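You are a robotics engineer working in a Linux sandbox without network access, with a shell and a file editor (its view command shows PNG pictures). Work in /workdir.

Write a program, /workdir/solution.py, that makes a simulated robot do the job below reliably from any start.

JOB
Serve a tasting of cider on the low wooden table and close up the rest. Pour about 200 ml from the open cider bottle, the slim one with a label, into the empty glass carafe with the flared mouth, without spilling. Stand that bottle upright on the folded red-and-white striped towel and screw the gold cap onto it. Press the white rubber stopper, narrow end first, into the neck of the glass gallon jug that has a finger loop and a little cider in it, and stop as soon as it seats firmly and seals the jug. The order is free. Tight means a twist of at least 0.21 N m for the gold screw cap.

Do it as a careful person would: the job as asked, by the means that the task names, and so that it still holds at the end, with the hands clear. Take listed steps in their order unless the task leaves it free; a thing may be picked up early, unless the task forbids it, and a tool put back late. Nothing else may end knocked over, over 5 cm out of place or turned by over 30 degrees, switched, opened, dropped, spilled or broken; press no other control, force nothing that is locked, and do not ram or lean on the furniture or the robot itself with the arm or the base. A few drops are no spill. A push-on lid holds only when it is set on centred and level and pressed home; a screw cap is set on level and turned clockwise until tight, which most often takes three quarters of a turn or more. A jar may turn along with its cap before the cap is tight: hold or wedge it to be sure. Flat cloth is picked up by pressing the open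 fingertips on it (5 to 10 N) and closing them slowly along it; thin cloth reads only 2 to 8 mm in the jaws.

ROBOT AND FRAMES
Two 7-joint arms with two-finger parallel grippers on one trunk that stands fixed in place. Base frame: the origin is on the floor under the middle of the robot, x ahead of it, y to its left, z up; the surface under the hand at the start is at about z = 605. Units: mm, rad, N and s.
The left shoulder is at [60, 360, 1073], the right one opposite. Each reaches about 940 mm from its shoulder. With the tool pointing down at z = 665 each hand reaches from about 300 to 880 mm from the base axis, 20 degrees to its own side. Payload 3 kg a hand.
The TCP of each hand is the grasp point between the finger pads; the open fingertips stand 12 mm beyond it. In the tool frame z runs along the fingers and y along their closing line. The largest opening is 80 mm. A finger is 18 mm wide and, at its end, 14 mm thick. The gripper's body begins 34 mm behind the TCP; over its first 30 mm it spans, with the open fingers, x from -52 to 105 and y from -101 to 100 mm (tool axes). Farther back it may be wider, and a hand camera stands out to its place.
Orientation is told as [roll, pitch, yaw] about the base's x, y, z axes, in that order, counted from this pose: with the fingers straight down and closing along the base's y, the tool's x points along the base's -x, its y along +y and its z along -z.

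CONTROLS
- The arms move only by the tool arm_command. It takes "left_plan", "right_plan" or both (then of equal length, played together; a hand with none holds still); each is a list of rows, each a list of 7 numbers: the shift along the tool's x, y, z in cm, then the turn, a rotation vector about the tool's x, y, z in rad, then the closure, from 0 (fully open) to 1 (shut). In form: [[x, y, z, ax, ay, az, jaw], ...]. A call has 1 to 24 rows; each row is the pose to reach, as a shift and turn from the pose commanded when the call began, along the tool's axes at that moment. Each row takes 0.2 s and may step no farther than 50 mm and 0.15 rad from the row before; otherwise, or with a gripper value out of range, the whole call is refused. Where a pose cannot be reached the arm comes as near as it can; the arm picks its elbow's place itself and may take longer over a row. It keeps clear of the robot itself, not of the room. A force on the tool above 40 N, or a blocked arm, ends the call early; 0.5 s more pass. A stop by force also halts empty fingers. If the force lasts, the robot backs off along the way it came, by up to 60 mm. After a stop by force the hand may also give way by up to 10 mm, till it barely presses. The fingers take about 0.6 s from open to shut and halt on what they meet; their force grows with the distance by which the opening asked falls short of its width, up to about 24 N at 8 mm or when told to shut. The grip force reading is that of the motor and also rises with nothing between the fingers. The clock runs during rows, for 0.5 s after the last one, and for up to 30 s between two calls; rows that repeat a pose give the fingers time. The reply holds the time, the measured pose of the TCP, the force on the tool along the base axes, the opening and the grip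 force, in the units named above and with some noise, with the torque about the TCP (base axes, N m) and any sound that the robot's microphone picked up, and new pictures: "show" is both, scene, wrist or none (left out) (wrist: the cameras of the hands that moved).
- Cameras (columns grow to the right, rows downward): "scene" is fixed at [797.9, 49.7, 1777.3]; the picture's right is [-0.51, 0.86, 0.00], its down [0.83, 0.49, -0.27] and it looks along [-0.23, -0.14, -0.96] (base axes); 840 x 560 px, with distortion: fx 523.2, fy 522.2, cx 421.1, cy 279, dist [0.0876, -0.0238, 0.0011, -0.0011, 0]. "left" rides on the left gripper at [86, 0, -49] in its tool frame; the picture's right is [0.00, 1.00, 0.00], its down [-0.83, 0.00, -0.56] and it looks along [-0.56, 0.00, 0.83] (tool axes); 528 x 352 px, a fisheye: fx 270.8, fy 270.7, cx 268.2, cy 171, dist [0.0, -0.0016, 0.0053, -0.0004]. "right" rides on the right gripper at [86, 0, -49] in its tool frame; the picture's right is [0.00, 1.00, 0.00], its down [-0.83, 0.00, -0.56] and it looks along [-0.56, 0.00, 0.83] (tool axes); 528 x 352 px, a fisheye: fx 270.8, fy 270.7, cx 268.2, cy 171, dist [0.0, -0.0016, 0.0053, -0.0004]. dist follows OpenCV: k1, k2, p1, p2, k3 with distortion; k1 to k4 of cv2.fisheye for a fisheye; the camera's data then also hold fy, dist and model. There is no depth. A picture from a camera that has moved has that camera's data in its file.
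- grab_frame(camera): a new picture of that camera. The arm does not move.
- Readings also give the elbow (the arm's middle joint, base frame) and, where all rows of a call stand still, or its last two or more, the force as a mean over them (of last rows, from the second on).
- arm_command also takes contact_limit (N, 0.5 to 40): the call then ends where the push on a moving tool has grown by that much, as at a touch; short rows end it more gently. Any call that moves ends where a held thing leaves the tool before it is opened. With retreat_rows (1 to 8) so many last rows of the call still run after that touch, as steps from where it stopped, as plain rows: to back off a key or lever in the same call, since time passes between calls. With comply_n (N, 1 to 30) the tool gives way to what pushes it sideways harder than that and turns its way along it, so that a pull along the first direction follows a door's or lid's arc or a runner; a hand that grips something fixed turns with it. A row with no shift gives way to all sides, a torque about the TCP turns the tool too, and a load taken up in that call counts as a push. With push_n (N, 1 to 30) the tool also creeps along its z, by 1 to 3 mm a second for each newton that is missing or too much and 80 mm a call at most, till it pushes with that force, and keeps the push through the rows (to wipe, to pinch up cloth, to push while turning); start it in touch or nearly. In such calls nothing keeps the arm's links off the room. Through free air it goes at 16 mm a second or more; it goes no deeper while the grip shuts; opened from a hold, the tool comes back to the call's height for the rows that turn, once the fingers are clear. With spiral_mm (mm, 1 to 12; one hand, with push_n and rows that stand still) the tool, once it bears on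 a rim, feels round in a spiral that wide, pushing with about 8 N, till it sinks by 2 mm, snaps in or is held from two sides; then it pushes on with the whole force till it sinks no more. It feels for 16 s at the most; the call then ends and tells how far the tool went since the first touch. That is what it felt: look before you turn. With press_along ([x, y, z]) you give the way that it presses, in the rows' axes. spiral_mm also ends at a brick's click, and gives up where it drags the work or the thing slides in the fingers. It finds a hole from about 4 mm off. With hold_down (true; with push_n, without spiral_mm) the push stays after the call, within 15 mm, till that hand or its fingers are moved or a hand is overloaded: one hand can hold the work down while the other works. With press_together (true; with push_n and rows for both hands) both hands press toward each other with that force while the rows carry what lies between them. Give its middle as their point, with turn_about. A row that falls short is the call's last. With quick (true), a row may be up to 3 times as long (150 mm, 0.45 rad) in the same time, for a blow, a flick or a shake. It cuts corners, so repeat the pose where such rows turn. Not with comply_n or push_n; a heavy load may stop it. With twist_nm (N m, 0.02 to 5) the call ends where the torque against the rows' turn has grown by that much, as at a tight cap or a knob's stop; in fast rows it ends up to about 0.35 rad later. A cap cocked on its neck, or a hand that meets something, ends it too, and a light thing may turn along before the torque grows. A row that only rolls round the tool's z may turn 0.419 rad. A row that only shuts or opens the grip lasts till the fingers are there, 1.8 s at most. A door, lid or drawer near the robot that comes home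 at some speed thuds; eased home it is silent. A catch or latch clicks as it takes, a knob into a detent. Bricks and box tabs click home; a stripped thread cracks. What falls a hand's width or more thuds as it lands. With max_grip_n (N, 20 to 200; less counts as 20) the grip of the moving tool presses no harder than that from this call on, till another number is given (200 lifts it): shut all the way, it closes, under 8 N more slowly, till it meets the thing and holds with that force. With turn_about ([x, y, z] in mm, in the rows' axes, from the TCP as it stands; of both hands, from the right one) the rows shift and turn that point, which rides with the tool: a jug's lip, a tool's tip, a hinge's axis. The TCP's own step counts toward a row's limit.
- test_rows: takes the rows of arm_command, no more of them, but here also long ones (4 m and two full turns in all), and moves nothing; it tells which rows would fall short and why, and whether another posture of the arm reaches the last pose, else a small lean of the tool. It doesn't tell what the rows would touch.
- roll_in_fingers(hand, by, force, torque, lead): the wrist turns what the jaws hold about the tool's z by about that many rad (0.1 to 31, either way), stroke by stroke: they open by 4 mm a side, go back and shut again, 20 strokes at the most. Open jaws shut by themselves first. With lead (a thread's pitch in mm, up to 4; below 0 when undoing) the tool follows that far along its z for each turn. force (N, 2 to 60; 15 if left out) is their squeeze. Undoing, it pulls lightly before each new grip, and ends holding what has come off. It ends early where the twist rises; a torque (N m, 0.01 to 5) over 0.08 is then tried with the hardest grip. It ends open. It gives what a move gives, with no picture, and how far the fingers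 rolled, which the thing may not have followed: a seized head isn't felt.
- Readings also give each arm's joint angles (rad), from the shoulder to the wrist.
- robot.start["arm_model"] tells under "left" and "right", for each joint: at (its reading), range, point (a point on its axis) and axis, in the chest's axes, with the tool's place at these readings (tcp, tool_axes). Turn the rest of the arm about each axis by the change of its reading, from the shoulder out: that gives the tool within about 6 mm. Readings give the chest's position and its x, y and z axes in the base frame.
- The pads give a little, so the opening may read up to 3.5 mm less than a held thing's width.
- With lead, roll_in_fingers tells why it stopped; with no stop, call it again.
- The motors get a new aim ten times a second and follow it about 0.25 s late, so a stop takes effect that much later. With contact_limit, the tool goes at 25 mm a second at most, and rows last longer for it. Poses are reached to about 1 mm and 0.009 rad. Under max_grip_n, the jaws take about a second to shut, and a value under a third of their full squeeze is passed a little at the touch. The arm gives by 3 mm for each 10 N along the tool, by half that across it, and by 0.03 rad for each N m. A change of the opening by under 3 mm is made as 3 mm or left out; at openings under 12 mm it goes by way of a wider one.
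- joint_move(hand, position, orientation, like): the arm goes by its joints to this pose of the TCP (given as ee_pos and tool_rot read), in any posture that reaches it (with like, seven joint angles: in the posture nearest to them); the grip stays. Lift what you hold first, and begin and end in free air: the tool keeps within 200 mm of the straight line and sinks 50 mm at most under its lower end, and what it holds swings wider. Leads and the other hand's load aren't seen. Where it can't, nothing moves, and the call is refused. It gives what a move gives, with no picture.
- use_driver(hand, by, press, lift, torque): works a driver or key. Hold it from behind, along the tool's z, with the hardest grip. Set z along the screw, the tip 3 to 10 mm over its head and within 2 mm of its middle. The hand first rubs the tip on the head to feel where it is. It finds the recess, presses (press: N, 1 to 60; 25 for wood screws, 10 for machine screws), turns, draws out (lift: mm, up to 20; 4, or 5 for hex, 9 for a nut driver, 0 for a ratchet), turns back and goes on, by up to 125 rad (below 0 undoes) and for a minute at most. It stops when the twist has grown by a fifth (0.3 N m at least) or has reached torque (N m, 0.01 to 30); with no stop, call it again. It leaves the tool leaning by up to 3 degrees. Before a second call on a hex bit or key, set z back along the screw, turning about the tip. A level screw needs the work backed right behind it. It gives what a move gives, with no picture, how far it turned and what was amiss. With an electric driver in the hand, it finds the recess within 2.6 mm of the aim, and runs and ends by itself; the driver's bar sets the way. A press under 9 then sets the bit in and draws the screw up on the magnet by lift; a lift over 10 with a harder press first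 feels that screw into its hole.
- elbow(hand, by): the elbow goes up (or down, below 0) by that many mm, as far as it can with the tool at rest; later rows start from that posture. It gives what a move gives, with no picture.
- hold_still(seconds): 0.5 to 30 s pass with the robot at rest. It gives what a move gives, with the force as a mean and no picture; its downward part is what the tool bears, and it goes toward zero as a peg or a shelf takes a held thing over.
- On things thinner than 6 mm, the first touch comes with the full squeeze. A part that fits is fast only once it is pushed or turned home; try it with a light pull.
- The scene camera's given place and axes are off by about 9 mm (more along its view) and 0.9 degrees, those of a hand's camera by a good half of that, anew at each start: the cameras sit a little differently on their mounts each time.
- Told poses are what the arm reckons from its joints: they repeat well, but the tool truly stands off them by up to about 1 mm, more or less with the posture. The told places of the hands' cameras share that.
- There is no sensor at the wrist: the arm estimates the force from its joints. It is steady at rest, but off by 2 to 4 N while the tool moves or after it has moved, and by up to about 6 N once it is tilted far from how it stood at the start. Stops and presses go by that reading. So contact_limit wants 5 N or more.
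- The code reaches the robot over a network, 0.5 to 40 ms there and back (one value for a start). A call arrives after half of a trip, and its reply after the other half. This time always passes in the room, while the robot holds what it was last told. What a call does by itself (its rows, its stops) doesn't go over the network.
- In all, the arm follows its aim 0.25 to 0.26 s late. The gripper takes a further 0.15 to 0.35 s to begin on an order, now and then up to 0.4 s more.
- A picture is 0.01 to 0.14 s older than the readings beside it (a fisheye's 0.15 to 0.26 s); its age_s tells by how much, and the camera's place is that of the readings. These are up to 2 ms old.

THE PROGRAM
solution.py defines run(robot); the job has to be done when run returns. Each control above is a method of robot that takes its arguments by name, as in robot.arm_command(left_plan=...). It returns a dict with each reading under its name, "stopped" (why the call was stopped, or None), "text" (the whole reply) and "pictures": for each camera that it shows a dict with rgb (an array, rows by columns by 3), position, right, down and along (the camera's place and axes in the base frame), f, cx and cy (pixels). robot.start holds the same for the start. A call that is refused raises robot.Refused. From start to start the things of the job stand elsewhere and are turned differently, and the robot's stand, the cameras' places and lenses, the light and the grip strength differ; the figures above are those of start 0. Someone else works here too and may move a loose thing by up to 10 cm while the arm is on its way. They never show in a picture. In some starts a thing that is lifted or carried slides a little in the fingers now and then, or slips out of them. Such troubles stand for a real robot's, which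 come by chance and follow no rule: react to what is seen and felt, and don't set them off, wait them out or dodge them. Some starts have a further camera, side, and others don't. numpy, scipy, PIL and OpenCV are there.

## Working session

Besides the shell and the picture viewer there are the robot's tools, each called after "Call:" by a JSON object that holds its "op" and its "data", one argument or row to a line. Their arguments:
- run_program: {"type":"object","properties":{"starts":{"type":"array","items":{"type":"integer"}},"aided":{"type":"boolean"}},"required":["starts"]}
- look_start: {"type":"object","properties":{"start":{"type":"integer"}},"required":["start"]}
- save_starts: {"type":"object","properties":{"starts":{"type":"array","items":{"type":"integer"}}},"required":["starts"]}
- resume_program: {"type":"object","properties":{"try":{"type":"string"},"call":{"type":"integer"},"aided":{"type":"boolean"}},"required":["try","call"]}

Start 0 reads:
clock: 0.0
left_ee_pos: [606.1, 188.8, 1163.4]
left_tool_rot: [0.0, 0.0, 0.0]
left_wrist_force: [0.0, 0.0, 0.0]
left_ft_torque: [0.0, 0.0, 0.0]
left_grip_width: 79.9
left_grip_force: 0.1
left_joint angles: [0.206, 0.03, 0.099, 1.794, -0.003, 1.318, 0.305]
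left_elbow: [147.8, 333.0, 1385.9]
right_ee_pos: [453.1, -279.8, 1108.4]
right_tool_rot: [0.0, 0.002, 0.0]
right_wrist_force: [0.0, 0.0, 0.0]
right_ft_torque: [0.0, 0.0, 0.0]
right_grip_width: 79.9
right_grip_force: 0.0
right_joint angles: [0.094, -0.48, 0.094, 2.454, 0.047, 1.166, 0.159]
right_elbow: [-12.7, -359.2, 1390.9]
chest position: [-0.2, 0.1, 1072.9]
chest axes: [[1.0, 0.0, 0.0], [0.0, 1.0, 0.0], [0.0, 0.0, 1.0]]
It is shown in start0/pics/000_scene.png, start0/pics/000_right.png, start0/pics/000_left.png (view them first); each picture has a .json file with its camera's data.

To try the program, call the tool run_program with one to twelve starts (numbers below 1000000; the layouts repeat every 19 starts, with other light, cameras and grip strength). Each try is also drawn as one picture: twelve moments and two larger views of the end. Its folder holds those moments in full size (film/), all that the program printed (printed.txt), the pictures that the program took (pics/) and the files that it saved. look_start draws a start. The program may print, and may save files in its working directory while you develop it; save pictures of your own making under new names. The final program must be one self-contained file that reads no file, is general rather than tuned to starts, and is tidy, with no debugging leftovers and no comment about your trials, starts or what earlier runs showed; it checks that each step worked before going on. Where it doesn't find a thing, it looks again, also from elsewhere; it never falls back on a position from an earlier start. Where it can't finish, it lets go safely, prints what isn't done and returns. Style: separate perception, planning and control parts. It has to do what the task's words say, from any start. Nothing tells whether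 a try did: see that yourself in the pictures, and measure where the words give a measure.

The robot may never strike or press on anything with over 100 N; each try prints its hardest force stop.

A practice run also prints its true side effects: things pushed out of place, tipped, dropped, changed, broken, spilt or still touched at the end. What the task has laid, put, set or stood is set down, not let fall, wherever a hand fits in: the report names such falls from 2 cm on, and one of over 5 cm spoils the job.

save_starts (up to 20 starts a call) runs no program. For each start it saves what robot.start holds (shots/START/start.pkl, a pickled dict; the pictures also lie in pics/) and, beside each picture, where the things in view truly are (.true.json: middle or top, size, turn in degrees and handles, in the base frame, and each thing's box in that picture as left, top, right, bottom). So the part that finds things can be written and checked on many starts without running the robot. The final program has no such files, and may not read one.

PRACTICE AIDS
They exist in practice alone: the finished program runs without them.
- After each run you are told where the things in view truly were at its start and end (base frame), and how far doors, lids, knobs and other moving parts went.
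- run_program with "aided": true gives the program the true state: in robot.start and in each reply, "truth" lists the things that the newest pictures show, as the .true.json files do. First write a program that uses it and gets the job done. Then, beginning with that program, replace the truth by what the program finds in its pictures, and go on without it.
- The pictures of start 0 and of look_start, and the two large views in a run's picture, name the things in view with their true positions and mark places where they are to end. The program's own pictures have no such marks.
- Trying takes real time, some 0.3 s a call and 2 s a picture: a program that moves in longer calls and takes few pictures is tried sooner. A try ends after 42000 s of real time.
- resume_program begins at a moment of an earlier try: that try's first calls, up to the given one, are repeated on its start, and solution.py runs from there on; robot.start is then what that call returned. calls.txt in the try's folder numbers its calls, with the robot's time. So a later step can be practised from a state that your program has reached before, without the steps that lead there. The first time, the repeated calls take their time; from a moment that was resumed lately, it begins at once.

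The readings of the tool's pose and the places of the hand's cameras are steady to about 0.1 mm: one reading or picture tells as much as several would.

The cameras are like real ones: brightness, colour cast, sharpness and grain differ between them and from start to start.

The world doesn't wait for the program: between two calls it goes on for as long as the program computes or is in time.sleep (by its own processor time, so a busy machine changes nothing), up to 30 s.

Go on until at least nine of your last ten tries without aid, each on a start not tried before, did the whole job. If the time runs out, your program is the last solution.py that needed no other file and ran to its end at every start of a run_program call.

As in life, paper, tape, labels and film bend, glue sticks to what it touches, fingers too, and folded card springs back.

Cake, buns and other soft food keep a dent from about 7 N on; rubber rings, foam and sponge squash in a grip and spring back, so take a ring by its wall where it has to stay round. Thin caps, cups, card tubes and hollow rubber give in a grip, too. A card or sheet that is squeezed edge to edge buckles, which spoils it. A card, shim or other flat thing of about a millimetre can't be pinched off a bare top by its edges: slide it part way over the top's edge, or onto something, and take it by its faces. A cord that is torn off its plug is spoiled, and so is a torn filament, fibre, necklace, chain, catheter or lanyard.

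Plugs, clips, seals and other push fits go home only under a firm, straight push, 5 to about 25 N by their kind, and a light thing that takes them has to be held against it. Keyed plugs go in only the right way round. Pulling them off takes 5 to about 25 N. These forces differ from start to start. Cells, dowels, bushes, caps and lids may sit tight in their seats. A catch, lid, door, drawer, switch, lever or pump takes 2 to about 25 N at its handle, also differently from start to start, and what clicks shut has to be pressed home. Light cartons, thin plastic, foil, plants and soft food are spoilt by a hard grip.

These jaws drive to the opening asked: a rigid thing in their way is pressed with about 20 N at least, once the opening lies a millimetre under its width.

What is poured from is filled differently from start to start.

```bash
cd /workdir && ls -laR . | head -50 && cat start0/pics/*.json; nproc; free -g; python3 -V; pip list 2>/dev/null
```

```text
.:
total 16
drwxr-xr-x  4 agent agent 4096 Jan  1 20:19 .
drwxr-xr-x 22 root  root  4096 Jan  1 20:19 ..
drwxr-xr-x  2 agent agent 4096 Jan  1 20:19 pics
drwxr-xr-x  3 agent agent 4096 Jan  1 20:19 start0

./pics:
total 8
drwxr-xr-x 2 agent agent 4096 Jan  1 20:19 .
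drwxr-xr-x 4 agent agent 4096 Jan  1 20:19 ..

./start0:
total 12
drwxr-xr-x 3 agent agent 4096 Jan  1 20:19 .
drwxr-xr-x 4 agent agent 4096 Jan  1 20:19 ..
drwxr-xr-x 2 agent agent 4096 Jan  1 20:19 pics

./start0/pics:
total 1268
drwxr-xr-x 2 agent agent   4096 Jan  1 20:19 .
drwxr-xr-x 3 agent agent   4096 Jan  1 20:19 ..
-rw-r--r-- 1 agent agent    266 Jan  1  1970 000_left.json
-rw-r--r-- 1 agent agent 283261 Jan  1  1970 000_left.png
-rw-r--r-- 1 agent agent    270 Jan  1  1970 000_right.json
-rw-r--r-- 1 agent agent 285515 Jan  1  1970 000_right.png
-rw-r--r-- 1 agent agent    274 Jan  1  1970 000_scene.json
-rw-r--r-- 1 agent agent 700504 Jan  1  1970 000_scene.png
{"position": [520.7, 188.8, 1210.5], "right": [0.0005, 1.0, -0.0012], "down": [0.8257, 0.0002, 0.564], "along": [0.564, -0.0013, -0.8257], "f": 270.8, "cx": 268.2, "cy": 171.0, "fy": 270.7, "dist": [0.0, -0.0016, 0.0053, -0.0004], "model": "fisheye", "age_s": 0.185}{"position": [367.2, -280.2, 1156.2], "right": [-0.0004, 1.0, -0.0017], "down": [0.8267, 0.0013, 0.5626], "along": [0.5626, -0.0012, -0.8267], "f": 270.8, "cx": 268.2, "cy": 171.0, "fy": 270.7, "dist": [0.0, -0.0016, 0.0053, -0.0004], "model": "fisheye", "age_s": 0.192}{"position": [797.9, 49.7, 1777.3], "right": [-0.5061, 0.8625, 0.0], "down": [0.8305, 0.4873, -0.2698], "along": [-0.2327, -0.1366, -0.9629], "f": 523.2, "cx": 421.1, "cy": 279.0, "fy": 522.2, "dist": [0.0876, -0.0238, 0.0011, -0.0011, 0], "model": "radial", "age_s": 0.081}2
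               total        used        free      shared  buff/cache   available
Mem:               3           0           3           0           0           3
Swap:              0           0           0
Python 3.13.15
```

View /workdir/start0/pics/000_scene.png

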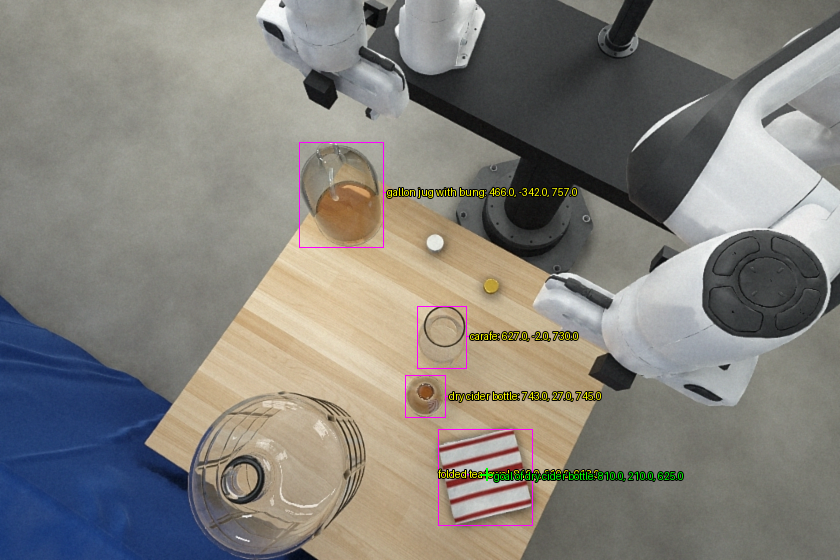

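View /workdir/start0/pics/000_right.png

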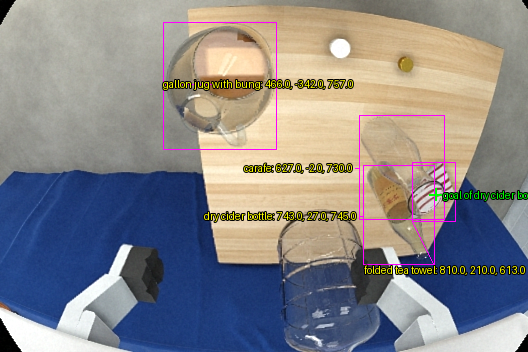

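View /workdir/start0/pics/000_left.png

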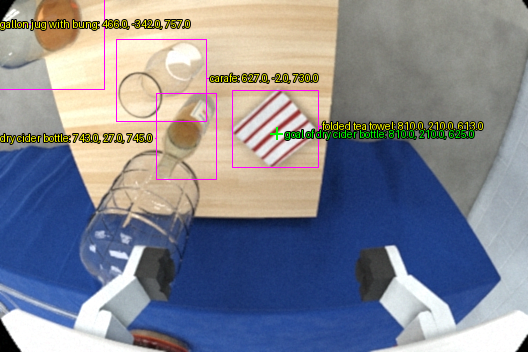

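Call:
{"op": "save_starts", "data": {
  "starts": [0,1,2,3,4,5,6,7,8,9,10,11,12,13,14,15,16,17,18,19]
}}

```text
shots/0: start.pkl, pics/000_scene.true.json, pics/000_right.true.json, pics/000_left.true.json
shots/1: start.pkl, pics/000_scene.true.json, pics/000_right.true.json, pics/000_left.true.json, pics/000_side.true.json
shots/2: start.pkl, pics/000_scene.true.json, pics/000_right.true.json, pics/000_left.true.json
shots/3: start.pkl, pics/000_scene.true.json, pics/000_right.true.json, pics/000_left.true.json
shots/4: start.pkl, pics/000_scene.true.json, pics/000_right.true.json, pics/000_left.true.json, pics/000_side.true.json
shots/5: start.pkl, pics/000_scene.true.json, pics/000_right.true.json, pics/000_left.true.json
shots/6: start.pkl, pics/000_scene.true.json, pics/000_right.true.json, pics/000_left.true.json
shots/7: start.pkl, pics/000_scene.true.json, pics/000_right.true.json, pics/000_left.true.json
shots/8: start.pkl, pics/000_scene.true.json, pics/000_right.true.json, pics/000_left.true.json
shots/9: start.pkl, pics/000_scene.true.json, pics/000_right.true.json, pics/000_left.true.json, pics/000_side.true.json
shots/10: start.pkl, pics/000_scene.true.json, pics/000_right.true.json, pics/000_left.true.json
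shots/11: start.pkl, pics/000_scene.true.json, pics/000_right.true.json, pics/000_left.true.json, pics/000_side.true.json
shots/12: start.pkl, pics/000_scene.true.json, pics/000_right.true.json, pics/000_left.true.json, pics/000_side.true.json
shots/13: start.pkl, pics/000_scene.true.json, pics/000_right.true.json, pics/000_left.true.json
shots/14: start.pkl, pics/000_scene.true.json, pics/000_right.true.json, pics/000_left.true.json
shots/15: start.pkl, pics/000_scene.true.json, pics/000_right.true.json, pics/000_left.true.json
shots/16: start.pkl, pics/000_scene.true.json, pics/000_right.true.json, pics/000_left.true.json
shots/17: start.pkl, pics/000_scene.true.json, pics/000_right.true.json, pics/000_left.true.json
shots/18: start.pkl, pics/000_scene.true.json, pics/000_right.true.json, pics/000_left.true.json
shots/19: start.pkl, pics/000_scene.true.json, pics/000_right.true.json, pics/000_left.true.json, pics/000_side.true.json
```

```bash
cd /workdir && ls shots/1 shots/1/pics && cat shots/0/pics/000_scene.true.json && echo && python3 -c "
import pickle,pprint
d=pickle.load(open('shots/1/start.pkl','rb'))
for k,v in d.items():
    if k=='pictures':
        for c,p in v.items():
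            print(c,{a:(b if a!='rgb' else b.shape) for a,b in p.items()})
    else: print(k,':',v)
"; python3 -c "import numpy,scipy,cv2,PIL;print(numpy.__version__,scipy.__version__,cv2.__version__,PIL.__version__)"; python3 -c "import matplotlib" ; python3 -c "import torch"; python3 -c "import sklearn"; which gcc g++ cc
```

```text
shots/1:
pics
start.pkl

shots/1/pics:
000_left.json
000_left.png
000_left.true.json
000_right.json
000_right.png
000_right.true.json
000_scene.json
000_scene.png
000_scene.true.json
000_side.json
000_side.png
000_side.true.json
{"time_s": 0.0, "things": [{"name": "dry cider bottle", "centre": [743.0, 27.0, 745.0], "size": [74.0, 74.0, 280.0], "yaw": 164.0, "tilt": 0, "foot_top_z": [605.0, 885.0], "box": [405, 375, 445, 417]}, {"name": "carafe", "centre": [627.0, -2.0, 730.0], "size": [98.0, 98.0, 250.0], "yaw": 90.0, "tilt": 0, "foot_top_z": [605.0, 855.0], "box": [417, 306, 466, 368]}, {"name": "folded tea towel", "centre": [810.0, 210.0, 613.0], "size": [158.0, 164.0, 17.0], "yaw": -137.0, "tilt": 0, "foot_top_z": [605.0, 622.0], "box": [438, 429, 532, 525]}, {"name": "gallon jug with bung", "centre": [466.0, -342.0, 757.0], "size": [160.0, 156.0, 305.0], "yaw": 36.0, "tilt": 0, "foot_top_z": [605.0, 910.0], "box": [299, 142, 383, 247]}]}
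stopped : None
text : clock: 0.0
left_ee_pos: [540.3, 151.1, 1158.4]
left_tool_rot: [0.0, 0.002, -0.002]
left_wrist_force: [0.0, 0.0, 0.0]
left_ft_torque: [0.0, 0.0, 0.0]
left_grip_width: 80.0
left_grip_force: 0.0
left_joint angles: [0.318, -0.12, 0.087, 1.981, 0.01, 1.281, 0.401]
left_elbow: [99.1, 338.9, 1397.1]
right_ee_pos: [547.0, -307.6, 1108.4]
right_tool_rot: [0.0, -0.002, 0.002]
right_wrist_force: [0.0, 0.0, 0.0]
right_ft_torque: [0.0, 0.0, 0.0]
right_grip_width: 80.0
right_grip_force: 0.0
right_joint angles: [0.021, -0.201, 0.08, 2.197, 0.017, 1.143, 0.093]
right_elbow: [76.9, -353.0, 1399.0]
chest position: [-0.1, -0.1, 1072.9]
chest axes: [[1.0, 0.0, 0.0], [0.0, 1.0, 0.0], [0.0, 0.0, 1.0]]
clock : 0.0
left_ee_pos : [540.3, 151.1, 1158.4]
left_tool_rot : [0.0, 0.002, -0.002]
left_wrist_force : [0.0, 0.0, 0.0]
left_ft_torque : [0.0, 0.0, 0.0]
left_grip_width : 80.0
left_grip_force : 0.0
left_joint angles : [0.318, -0.12, 0.087, 1.981, 0.01, 1.281, 0.401]
left_elbow : [99.1, 338.9, 1397.1]
right_ee_pos : [547.0, -307.6, 1108.4]
right_tool_rot : [0.0, -0.002, 0.002]
right_wrist_force : [0.0, 0.0, 0.0]
right_ft_torque : [0.0, 0.0, 0.0]
right_grip_width : 80.0
right_grip_force : 0.0
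right_joint angles : [0.021, -0.201, 0.08, 2.197, 0.017, 1.143, 0.093]
right_elbow : [76.9, -353.0, 1399.0]
chest position : [-0.1, -0.1, 1072.9]
chest axes : [[1.0, 0.0, 0.0], [0.0, 1.0, 0.0], [0.0, 0.0, 1.0]]
scene {'position': array([ 361.4,  690.2, 1439.3]), 'right': array([-0.9755, -0.2201,  0.    ]), 'down': array([-0.1406,  0.6233, -0.7693]), 'along': array([ 0.1693, -0.7504, -0.6389]), 'f': 471.2, 'cx': 421.1, 'cy': 279.0, 'fy': 470.3, 'dist': array([ 0.0876, -0.0238,  0.0011, -0.0011,  0.    ]), 'model': 'radial', 'age_s': 0.091, 'rgb': (560, 840, 3)}
right {'position': array([ 460.8, -308.1, 1156.1]), 'right': array([-5.0e-04,  1.0e+00,  1.4e-03]), 'down': array([ 8.253e-01, -4.000e-04,  5.646e-01]), 'along': array([ 0.5646,  0.0015, -0.8254]), 'f': 270.8, 'cx': 268.2, 'cy': 171.0, 'fy': 270.7, 'dist': array([ 0.    , -0.0016,  0.0053, -0.0004]), 'model': 'fisheye', 'age_s': 0.25, 'rgb': (352, 528, 3)}
left {'position': array([ 454.4,  151.1, 1206.1]), 'right': array([0.0017, 1.    , 0.0015]), 'down': array([ 0.8269, -0.0023,  0.5624]), 'along': array([ 5.624e-01,  3.000e-04, -8.269e-01]), 'f': 270.8, 'cx': 268.2, 'cy': 171.0, 'fy': 270.7, 'dist': array([ 0.    , -0.0016,  0.0053, -0.0004]), 'model': 'fisheye', 'age_s': 0.163, 'rgb': (352, 528, 3)}
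side {'position': array([1125.1, -175.8, 1573.3]), 'right': array([0.2144, 0.9768, 0.    ]), 'down': array([ 0.7295, -0.1601, -0.6649]), 'along': array([-0.6495,  0.1425, -0.7469]), 'f': 370.1, 'cx': 225.5, 'cy': 181.1, 'fy': 370.9, 'dist': array([ 0.0461, -0.004 , -0.0008,  0.0004,  0.    ]), 'model': 'radial', 'age_s': 0.114, 'rgb': (352, 464, 3)}
arm_model : {'left': {'at': [0.31765, -0.11973, 0.08796, 1.98095, 0.01065, 1.28107, 0.40073], 'range': [[-2.86234, 2.86234], [-1.72788, 1.72788], [-2.86234, 2.86234], [0.10472, 3.03687], [-2.86234, 2.86234], [-0.57596, 3.12414], [-3.64774, 2.07694]], 'point': [[60.0, 360.0, 0.0], [60.0, 360.0, 0.0], [24.1, 371.8, 313.7], [99.4, 339.4, 323.6], [459.4, 185.4, 292.4], [459.4, 185.4, 292.4], [540.2, 151.1, 185.4]], 'axis': [[0.0, 0.0, -1.0], [0.3124, 0.9499, 0.0], [0.1135, -0.0373, -0.9928], [0.3941, 0.919, 0.0105], [-0.8816, 0.3748, 0.2868], [0.3913, 0.9203, 0.0003], [0.0009, -0.0007, 1.0]], 'slides': [False, False, False, False, False, False, False], 'tcp': [540.2, 151.1, 85.4], 'tool_axes': [[-1.0, 0.0013, 0.0009], [0.0013, 1.0, 0.0007], [-0.0009, 0.0007, -1.0]]}, 'right': {'at': [0.02094, -0.20159, 0.08098, 2.19824, 0.01815, 1.14249, 0.0918], 'range': [[-2.86234, 2.86234], [-1.72788, 1.72788], [-2.86234, 2.86234], [0.10472, 3.03687], [-2.86234, 2.86234], [-0.57596, 3.12414], [-3.64774, 2.07694]], 'point': [[60.0, -360.0, 0.0], [60.0, -360.0, 0.0], [-3.2, -361.3, 309.6], [77.2, -353.0, 326.1], [459.1, -315.9, 242.3], [459.1, -315.9, 242.3], [546.9, -307.7, 135.5]], 'axis': [[0.0, 0.0, 1.0], [-0.0209, 0.9998, 0.0], [-0.2001, -0.0042, 0.9798], [-0.1001, 0.9949, -0.0162], [0.9065, 0.0845, -0.4136], [-0.0926, 0.9957, 0.0004], [0.0019, 0.0005, -1.0]], 'slides': [False, False, False, False, False, False, False], 'tcp': [547.1, -307.7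, 35.5], 'tool_axes': [[-1.0, -0.001, -0.0019], [-0.001, 1.0, 0.0005], [0.0019, 0.0005, -1.0]]}}
2.3.5 1.16.1 4.12.0 12.3.0Traceback (most recent call last):
  File "<string>", line 1, in <module>
    import matplotlib
ModuleNotFoundError: No module named 'matplotlib'
Traceback (most recent call last):
  File "<string>", line 1, in <module>
    import torch
ModuleNotFoundError: No module named 'torch'
Traceback (most recent call last):
  File "<string>", line 1, in <module>
    import sklearn
ModuleNotFoundError: No module named 'sklearn'
which: no gcc in (/usr/local/sbin:/usr/local/bin:/usr/sbin:/usr/bin:/sbin:/bin)
which: no g++ in (/usr/local/sbin:/usr/local/bin:/usr/sbin:/usr/bin:/sbin:/bin)
which: no cc in (/usr/local/sbin:/usr/local/bin:/usr/sbin:/usr/bin:/sbin:/bin)
```

```bash
cd /workdir && mkdir -p dev && cat > dev/sheet.py <<'E'
import pickle,json,numpy as np,cv2,sys
from PIL import Image
for s in range(20):
    d=pickle.load(open(f'shots/{s}/start.pkl','rb'))
    things={}
    for c in d['pictures']:
        for t in json.load(open(f'shots/{s}/pics/000_{c}.true.json'))['things']:
            things[t['name']]=t
    print(s,'L',d['left_ee_pos'],'R',d['right_ee_pos'],'cam',d['pictures']['scene']['position'],d['pictures']['scene']['f'], 'side' in d['pictures'])
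    for n,t in things.items(): print('    ',n,t['centre'],t['size'],t['yaw'],t['foot_top_z'], {k:v for k,v in t.items() if k not in('name','centre','size','yaw','tilt','foot_top_z','box')})
for k in range(5):
    ims=[pickle.load(open(f'shots/{s}/start.pkl','rb'))['pictures']['scene']['rgb'].copy() for s in range(4*k,4*k+4)]
    for i,im in enumerate(ims): cv2.putText(im,str(4*k+i),(10,30),0,1,(255,0,0),2)
    Image.fromarray(np.vstack([np.hstack(ims[:2]),np.hstack(ims[2:])])).save(f'dev/scene{k}.png')
E
python3 dev/sheet.py
```

```text
0 L [606.1, 188.8, 1163.4] R [453.1, -279.8, 1108.4] cam [ 797.9   49.7 1777.3] 523.2 False
     dry cider bottle [743.0, 27.0, 745.0] [74.0, 74.0, 280.0] 164.0 [605.0, 885.0] {}
     carafe [627.0, -2.0, 730.0] [98.0, 98.0, 250.0] 90.0 [605.0, 855.0] {}
     folded tea towel [810.0, 210.0, 613.0] [158.0, 164.0, 17.0] -137.0 [605.0, 622.0] {}
     gallon jug with bung [466.0, -342.0, 757.0] [160.0, 156.0, 305.0] 36.0 [605.0, 910.0] {}
1 L [540.3, 151.1, 1158.4] R [547.0, -307.6, 1108.4] cam [ 361.4  690.2 1439.3] 471.2 True
     dry cider bottle [569.0, -49.0, 745.0] [74.0, 74.0, 280.0] -141.0 [605.0, 885.0] {}
     carafe [734.0, -54.0, 730.0] [98.0, 98.0, 250.0] -167.0 [605.0, 855.0] {}
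     folded tea towel [737.0, 258.0, 613.0] [158.0, 164.0, 17.0] 96.0 [605.0, 622.0] {}
     gallon jug with bung [441.0, -334.0, 757.0] [160.0, 156.0, 305.0] 56.0 [605.0, 910.0] {}
2 L [525.5, 305.8, 1123.4] R [537.0, -202.6, 1168.1] cam [ 539.4  140.6 1787.9] 587.3 False
     dry cider bottle [483.0, 158.0, 745.0] [74.0, 74.0, 280.0] -74.0 [605.0, 885.0] {}
     carafe [718.0, 41.0, 730.0] [98.0, 98.0, 250.0] 93.0 [605.0, 855.0] {}
     folded tea towel [802.0, 236.0, 613.0] [158.0, 164.0, 17.0] 172.0 [605.0, 622.0] {}
     gallon jug with bung [683.0, -247.0, 757.0] [160.0, 156.0, 305.0] 39.0 [605.0, 910.0] {}
3 L [472.9, 214.5, 1150.9] R [554.7, -169.6, 1124.6] cam [ 564.9  287.2 1743.8] 475.8 False
     dry cider bottle [610.0, 247.0, 745.0] [74.0, 74.0, 280.0] -122.0 [605.0, 885.0] {}
     carafe [637.0, -90.0, 730.0] [98.0, 98.0, 250.0] 177.0 [605.0, 855.0] {}
     folded tea towel [836.0, 193.0, 613.0] [158.0, 164.0, 17.0] 57.0 [605.0, 622.0] {}
     gallon jug with bung [648.0, -347.0, 757.0] [160.0, 156.0, 305.0] 166.0 [605.0, 910.0] {}
4 L [520.9, 291.3, 1171.3] R [603.8, -232.0, 1176.4] cam [ 960.   569.2 1506.8] 481.4 True
     dry cider bottle [562.0, 260.0, 745.0] [74.0, 74.0, 280.0] 91.0 [605.0, 885.0] {}
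     carafe [654.0, -3.0, 730.0] [98.0, 98.0, 250.0] -159.0 [605.0, 855.0] {}
     folded tea towel [842.0, 209.0, 613.0] [158.0, 164.0, 17.0] -68.0 [605.0, 622.0] {}
     gallon jug with bung [685.0, -188.0, 757.0] [160.0, 156.0, 305.0] 107.0 [605.0, 910.0] {}
5 L [597.5, 313.0, 1150.0] R [619.0, -203.1, 1124.8] cam [ 418.1  233.3 2151.2] 739.1 False
     dry cider bottle [370.0, 182.0, 745.0] [74.0, 74.0, 280.0] 143.0 [605.0, 885.0] {}
     carafe [669.0, 16.0, 730.0] [98.0, 98.0, 250.0] 153.0 [605.0, 855.0] {}
     folded tea towel [815.0, 231.0, 613.0] [158.0, 164.0, 17.0] -107.0 [605.0, 622.0] {}
     gallon jug with bung [393.0, -252.0, 757.0] [160.0, 156.0, 305.0] 42.0 [605.0, 910.0] {}
6 L [332.8, 43.9, 1152.6] R [446.7, -358.4, 1180.9] cam [ 531.8  -67.8 1754.2] 594.4 False
     dry cider bottle [522.0, -32.0, 745.0] [74.0, 74.0, 280.0] 92.0 [605.0, 885.0] {}
     carafe [564.0, -144.0, 730.0] [98.0, 98.0, 250.0] -74.0 [605.0, 855.0] {}
     folded tea towel [595.0, 116.0, 613.0] [158.0, 164.0, 17.0] 173.0 [605.0, 622.0] {}
     gallon jug with bung [549.0, -337.0, 757.0] [160.0, 156.0, 305.0] -170.0 [605.0, 910.0] {}
7 L [514.0, 207.6, 1152.9] R [568.1, -272.4, 1159.3] cam [ 421.8 -178.3 2159.5] 709.3 False
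     dry cider bottle [528.0, 143.0, 745.0] [74.0, 74.0, 280.0] -116.0 [605.0, 885.0] {}
     carafe [544.0, 9.0, 730.0] [98.0, 98.0, 250.0] 29.0 [605.0, 855.0] {}
     folded tea towel [808.0, 183.0, 613.0] [158.0, 164.0, 17.0] 18.0 [605.0, 622.0] {}
     gallon jug with bung [399.0, -299.0, 757.0] [160.0, 156.0, 305.0] -69.0 [605.0, 910.0] {}
8 L [569.8, 186.8, 1154.9] R [603.5, -299.6, 1122.9] cam [ 540.2  117.8 2156.9] 727.0 False
     dry cider bottle [524.0, 179.0, 745.0] [74.0, 74.0, 280.0] 33.0 [605.0, 885.0] {}
     carafe [654.0, -63.0, 730.0] [98.0, 98.0, 250.0] 6.0 [605.0, 855.0] {}
     folded tea towel [775.0, 272.0, 613.0] [158.0, 164.0, 17.0] 170.0 [605.0, 622.0] {}
     gallon jug with bung [719.0, -329.0, 757.0] [160.0, 156.0, 305.0] -4.0 [605.0, 910.0] {}
9 L [540.0, 146.8, 1164.8] R [584.2, -380.5, 1094.3] cam [ 711.6 -309.2 2154.1] 670.3 True
     dry cider bottle [406.0, 62.0, 745.0] [74.0, 74.0, 280.0] 168.0 [605.0, 885.0] {}
     carafe [655.0, -104.0, 730.0] [98.0, 98.0, 250.0] -38.0 [605.0, 855.0] {}
     folded tea towel [778.0, 193.0, 613.0] [158.0, 164.0, 17.0] -170.0 [605.0, 622.0] {}
     gallon jug with bung [620.0, -404.0, 757.0] [160.0, 156.0, 305.0] 75.0 [605.0, 910.0] {}
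10 L [589.2, 335.3, 1097.3] R [642.1, -172.6, 1101.4] cam [ 561.6 -275.9 2134.9] 728.9 False
     dry cider bottle [468.0, 199.0, 745.0] [74.0, 74.0, 280.0] -60.0 [605.0, 885.0] {}
     carafe [572.0, 57.0, 730.0] [98.0, 98.0, 250.0] 96.0 [605.0, 855.0] {}
     folded tea towel [786.0, 260.0, 613.0] [158.0, 164.0, 17.0] 78.0 [605.0, 622.0] {}
     gallon jug with bung [614.0, -291.0, 757.0] [160.0, 156.0, 305.0] -117.0 [605.0, 910.0] {}
11 L [482.2, 180.0, 1160.3] R [624.1, -245.0, 1164.4] cam [1097.3  466.2 1335.9] 476.0 True
     dry cider bottle [436.0, 132.0, 745.0] [74.0, 74.0, 280.0] -92.0 [605.0, 885.0] {}
     carafe [557.0, -63.0, 730.0] [98.0, 98.0, 250.0] 8.0 [605.0, 855.0] {}
     folded tea towel [715.0, 235.0, 613.0] [158.0, 164.0, 17.0] 143.0 [605.0, 622.0] {}
     gallon jug with bung [503.0, -257.0, 757.0] [160.0, 156.0, 305.0] -177.0 [605.0, 910.0] {}
12 L [543.5, 149.1, 1088.4] R [467.1, -296.9, 1173.7] cam [1200.8  -79.7 1461.7] 510.3 True
     dry cider bottle [600.0, 53.0, 745.0] [74.0, 74.0, 280.0] -27.0 [605.0, 885.0] {}
     carafe [726.0, -8.0, 730.0] [98.0, 98.0, 250.0] 99.0 [605.0, 855.0] {}
     folded tea towel [765.0, 173.0, 613.0] [158.0, 164.0, 17.0] -85.0 [605.0, 622.0] {}
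     gallon jug with bung [666.0, -247.0, 757.0] [160.0, 156.0, 305.0] 69.0 [605.0, 910.0] {}
13 L [445.4, 289.1, 1147.9] R [579.2, -150.4, 1139.4] cam [ 384.3  262.9 2098.3] 739.1 False
     dry cider bottle [419.0, 205.0, 745.0] [74.0, 74.0, 280.0] 73.0 [605.0, 885.0] {}
     carafe [578.0, 87.0, 730.0] [98.0, 98.0, 250.0] 25.0 [605.0, 855.0] {}
     folded tea towel [702.0, 287.0, 613.0] [158.0, 164.0, 17.0] -39.0 [605.0, 622.0] {}
     gallon jug with bung [547.0, -111.0, 757.0] [160.0, 156.0, 305.0] -20.0 [605.0, 910.0] {}
14 L [555.0, 197.0, 1100.3] R [525.4, -221.5, 1148.9] cam [ 421.    73.9 2078.3] 739.1 False
     dry cider bottle [429.0, 114.0, 745.0] [74.0, 74.0, 280.0] -138.0 [605.0, 885.0] {}
     carafe [724.0, -47.0, 730.0] [98.0, 98.0, 250.0] 137.0 [605.0, 855.0] {}
     folded tea towel [662.0, 164.0, 613.0] [158.0, 164.0, 17.0] 176.0 [605.0, 622.0] {}
     gallon jug with bung [550.0, -264.0, 757.0] [160.0, 156.0, 305.0] 84.0 [605.0, 910.0] {}
15 L [487.1, 294.7, 1100.6] R [492.0, -151.6, 1194.4] cam [ 601.6  201.6 2142.5] 675.2 False
     dry cider bottle [583.0, 283.0, 745.0] [74.0, 74.0, 280.0] -61.0 [605.0, 885.0] {}
     carafe [601.0, -10.0, 730.0] [98.0, 98.0, 250.0] 4.0 [605.0, 855.0] {}
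     folded tea towel [808.0, 172.0, 613.0] [158.0, 164.0, 17.0] -35.0 [605.0, 622.0] {}
     gallon jug with bung [497.0, -324.0, 757.0] [160.0, 156.0, 305.0] -104.0 [605.0, 910.0] {}
16 L [555.1, 352.8, 1174.5] R [487.6, -162.0, 1102.7] cam [ 564.4  228.2 2117.7] 739.1 False
     dry cider bottle [573.0, 240.0, 745.0] [74.0, 74.0, 280.0] 146.0 [605.0, 885.0] {}
     carafe [566.0, -33.0, 730.0] [98.0, 98.0, 250.0] -166.0 [605.0, 855.0] {}
     folded tea towel [754.0, 259.0, 613.0] [158.0, 164.0, 17.0] -105.0 [605.0, 622.0] {}
     gallon jug with bung [656.0, -215.0, 757.0] [160.0, 156.0, 305.0] 163.0 [605.0, 910.0] {}
17 L [571.2, 271.2, 1146.4] R [491.2, -245.3, 1094.5] cam [ 407.1   88.5 2145.2] 689.6 False
     dry cider bottle [352.0, 158.0, 745.0] [74.0, 74.0, 280.0] -62.0 [605.0, 885.0] {}
     carafe [512.0, 45.0, 730.0] [98.0, 98.0, 250.0] -144.0 [605.0, 855.0] {}
     folded tea towel [712.0, 236.0, 613.0] [158.0, 164.0, 17.0] 88.0 [605.0, 622.0] {}
     gallon jug with bung [558.0, -287.0, 757.0] [160.0, 156.0, 305.0] -65.0 [605.0, 910.0] {}
18 L [473.1, 239.5, 1165.2] R [492.4, -225.0, 1169.3] cam [ 621.1  172.1 2135.9] 739.1 False
     dry cider bottle [560.0, 209.0, 745.0] [74.0, 74.0, 280.0] -3.0 [605.0, 885.0] {}
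     carafe [627.0, 10.0, 730.0] [98.0, 98.0, 250.0] 13.0 [605.0, 855.0] {}
     folded tea towel [762.0, 210.0, 613.0] [158.0, 164.0, 17.0] 133.0 [605.0, 622.0] {}
     gallon jug with bung [626.0, -306.0, 757.0] [160.0, 156.0, 305.0] 130.0 [605.0, 910.0] {}
19 L [633.9, 164.9, 1108.0] R [474.5, -203.1, 1174.6] cam [ 906.7 -540.  1613.2] 659.4 True
     dry cider bottle [743.0, 27.0, 745.0] [74.0, 74.0, 280.0] 164.0 [605.0, 885.0] {}
     carafe [627.0, -2.0, 730.0] [98.0, 98.0, 250.0] 90.0 [605.0, 855.0] {}
     folded tea towel [810.0, 210.0, 613.0] [158.0, 164.0, 17.0] -137.0 [605.0, 622.0] {}
     gallon jug with bung [466.0, -342.0, 757.0] [160.0, 156.0, 305.0] 36.0 [605.0, 910.0] {}
```

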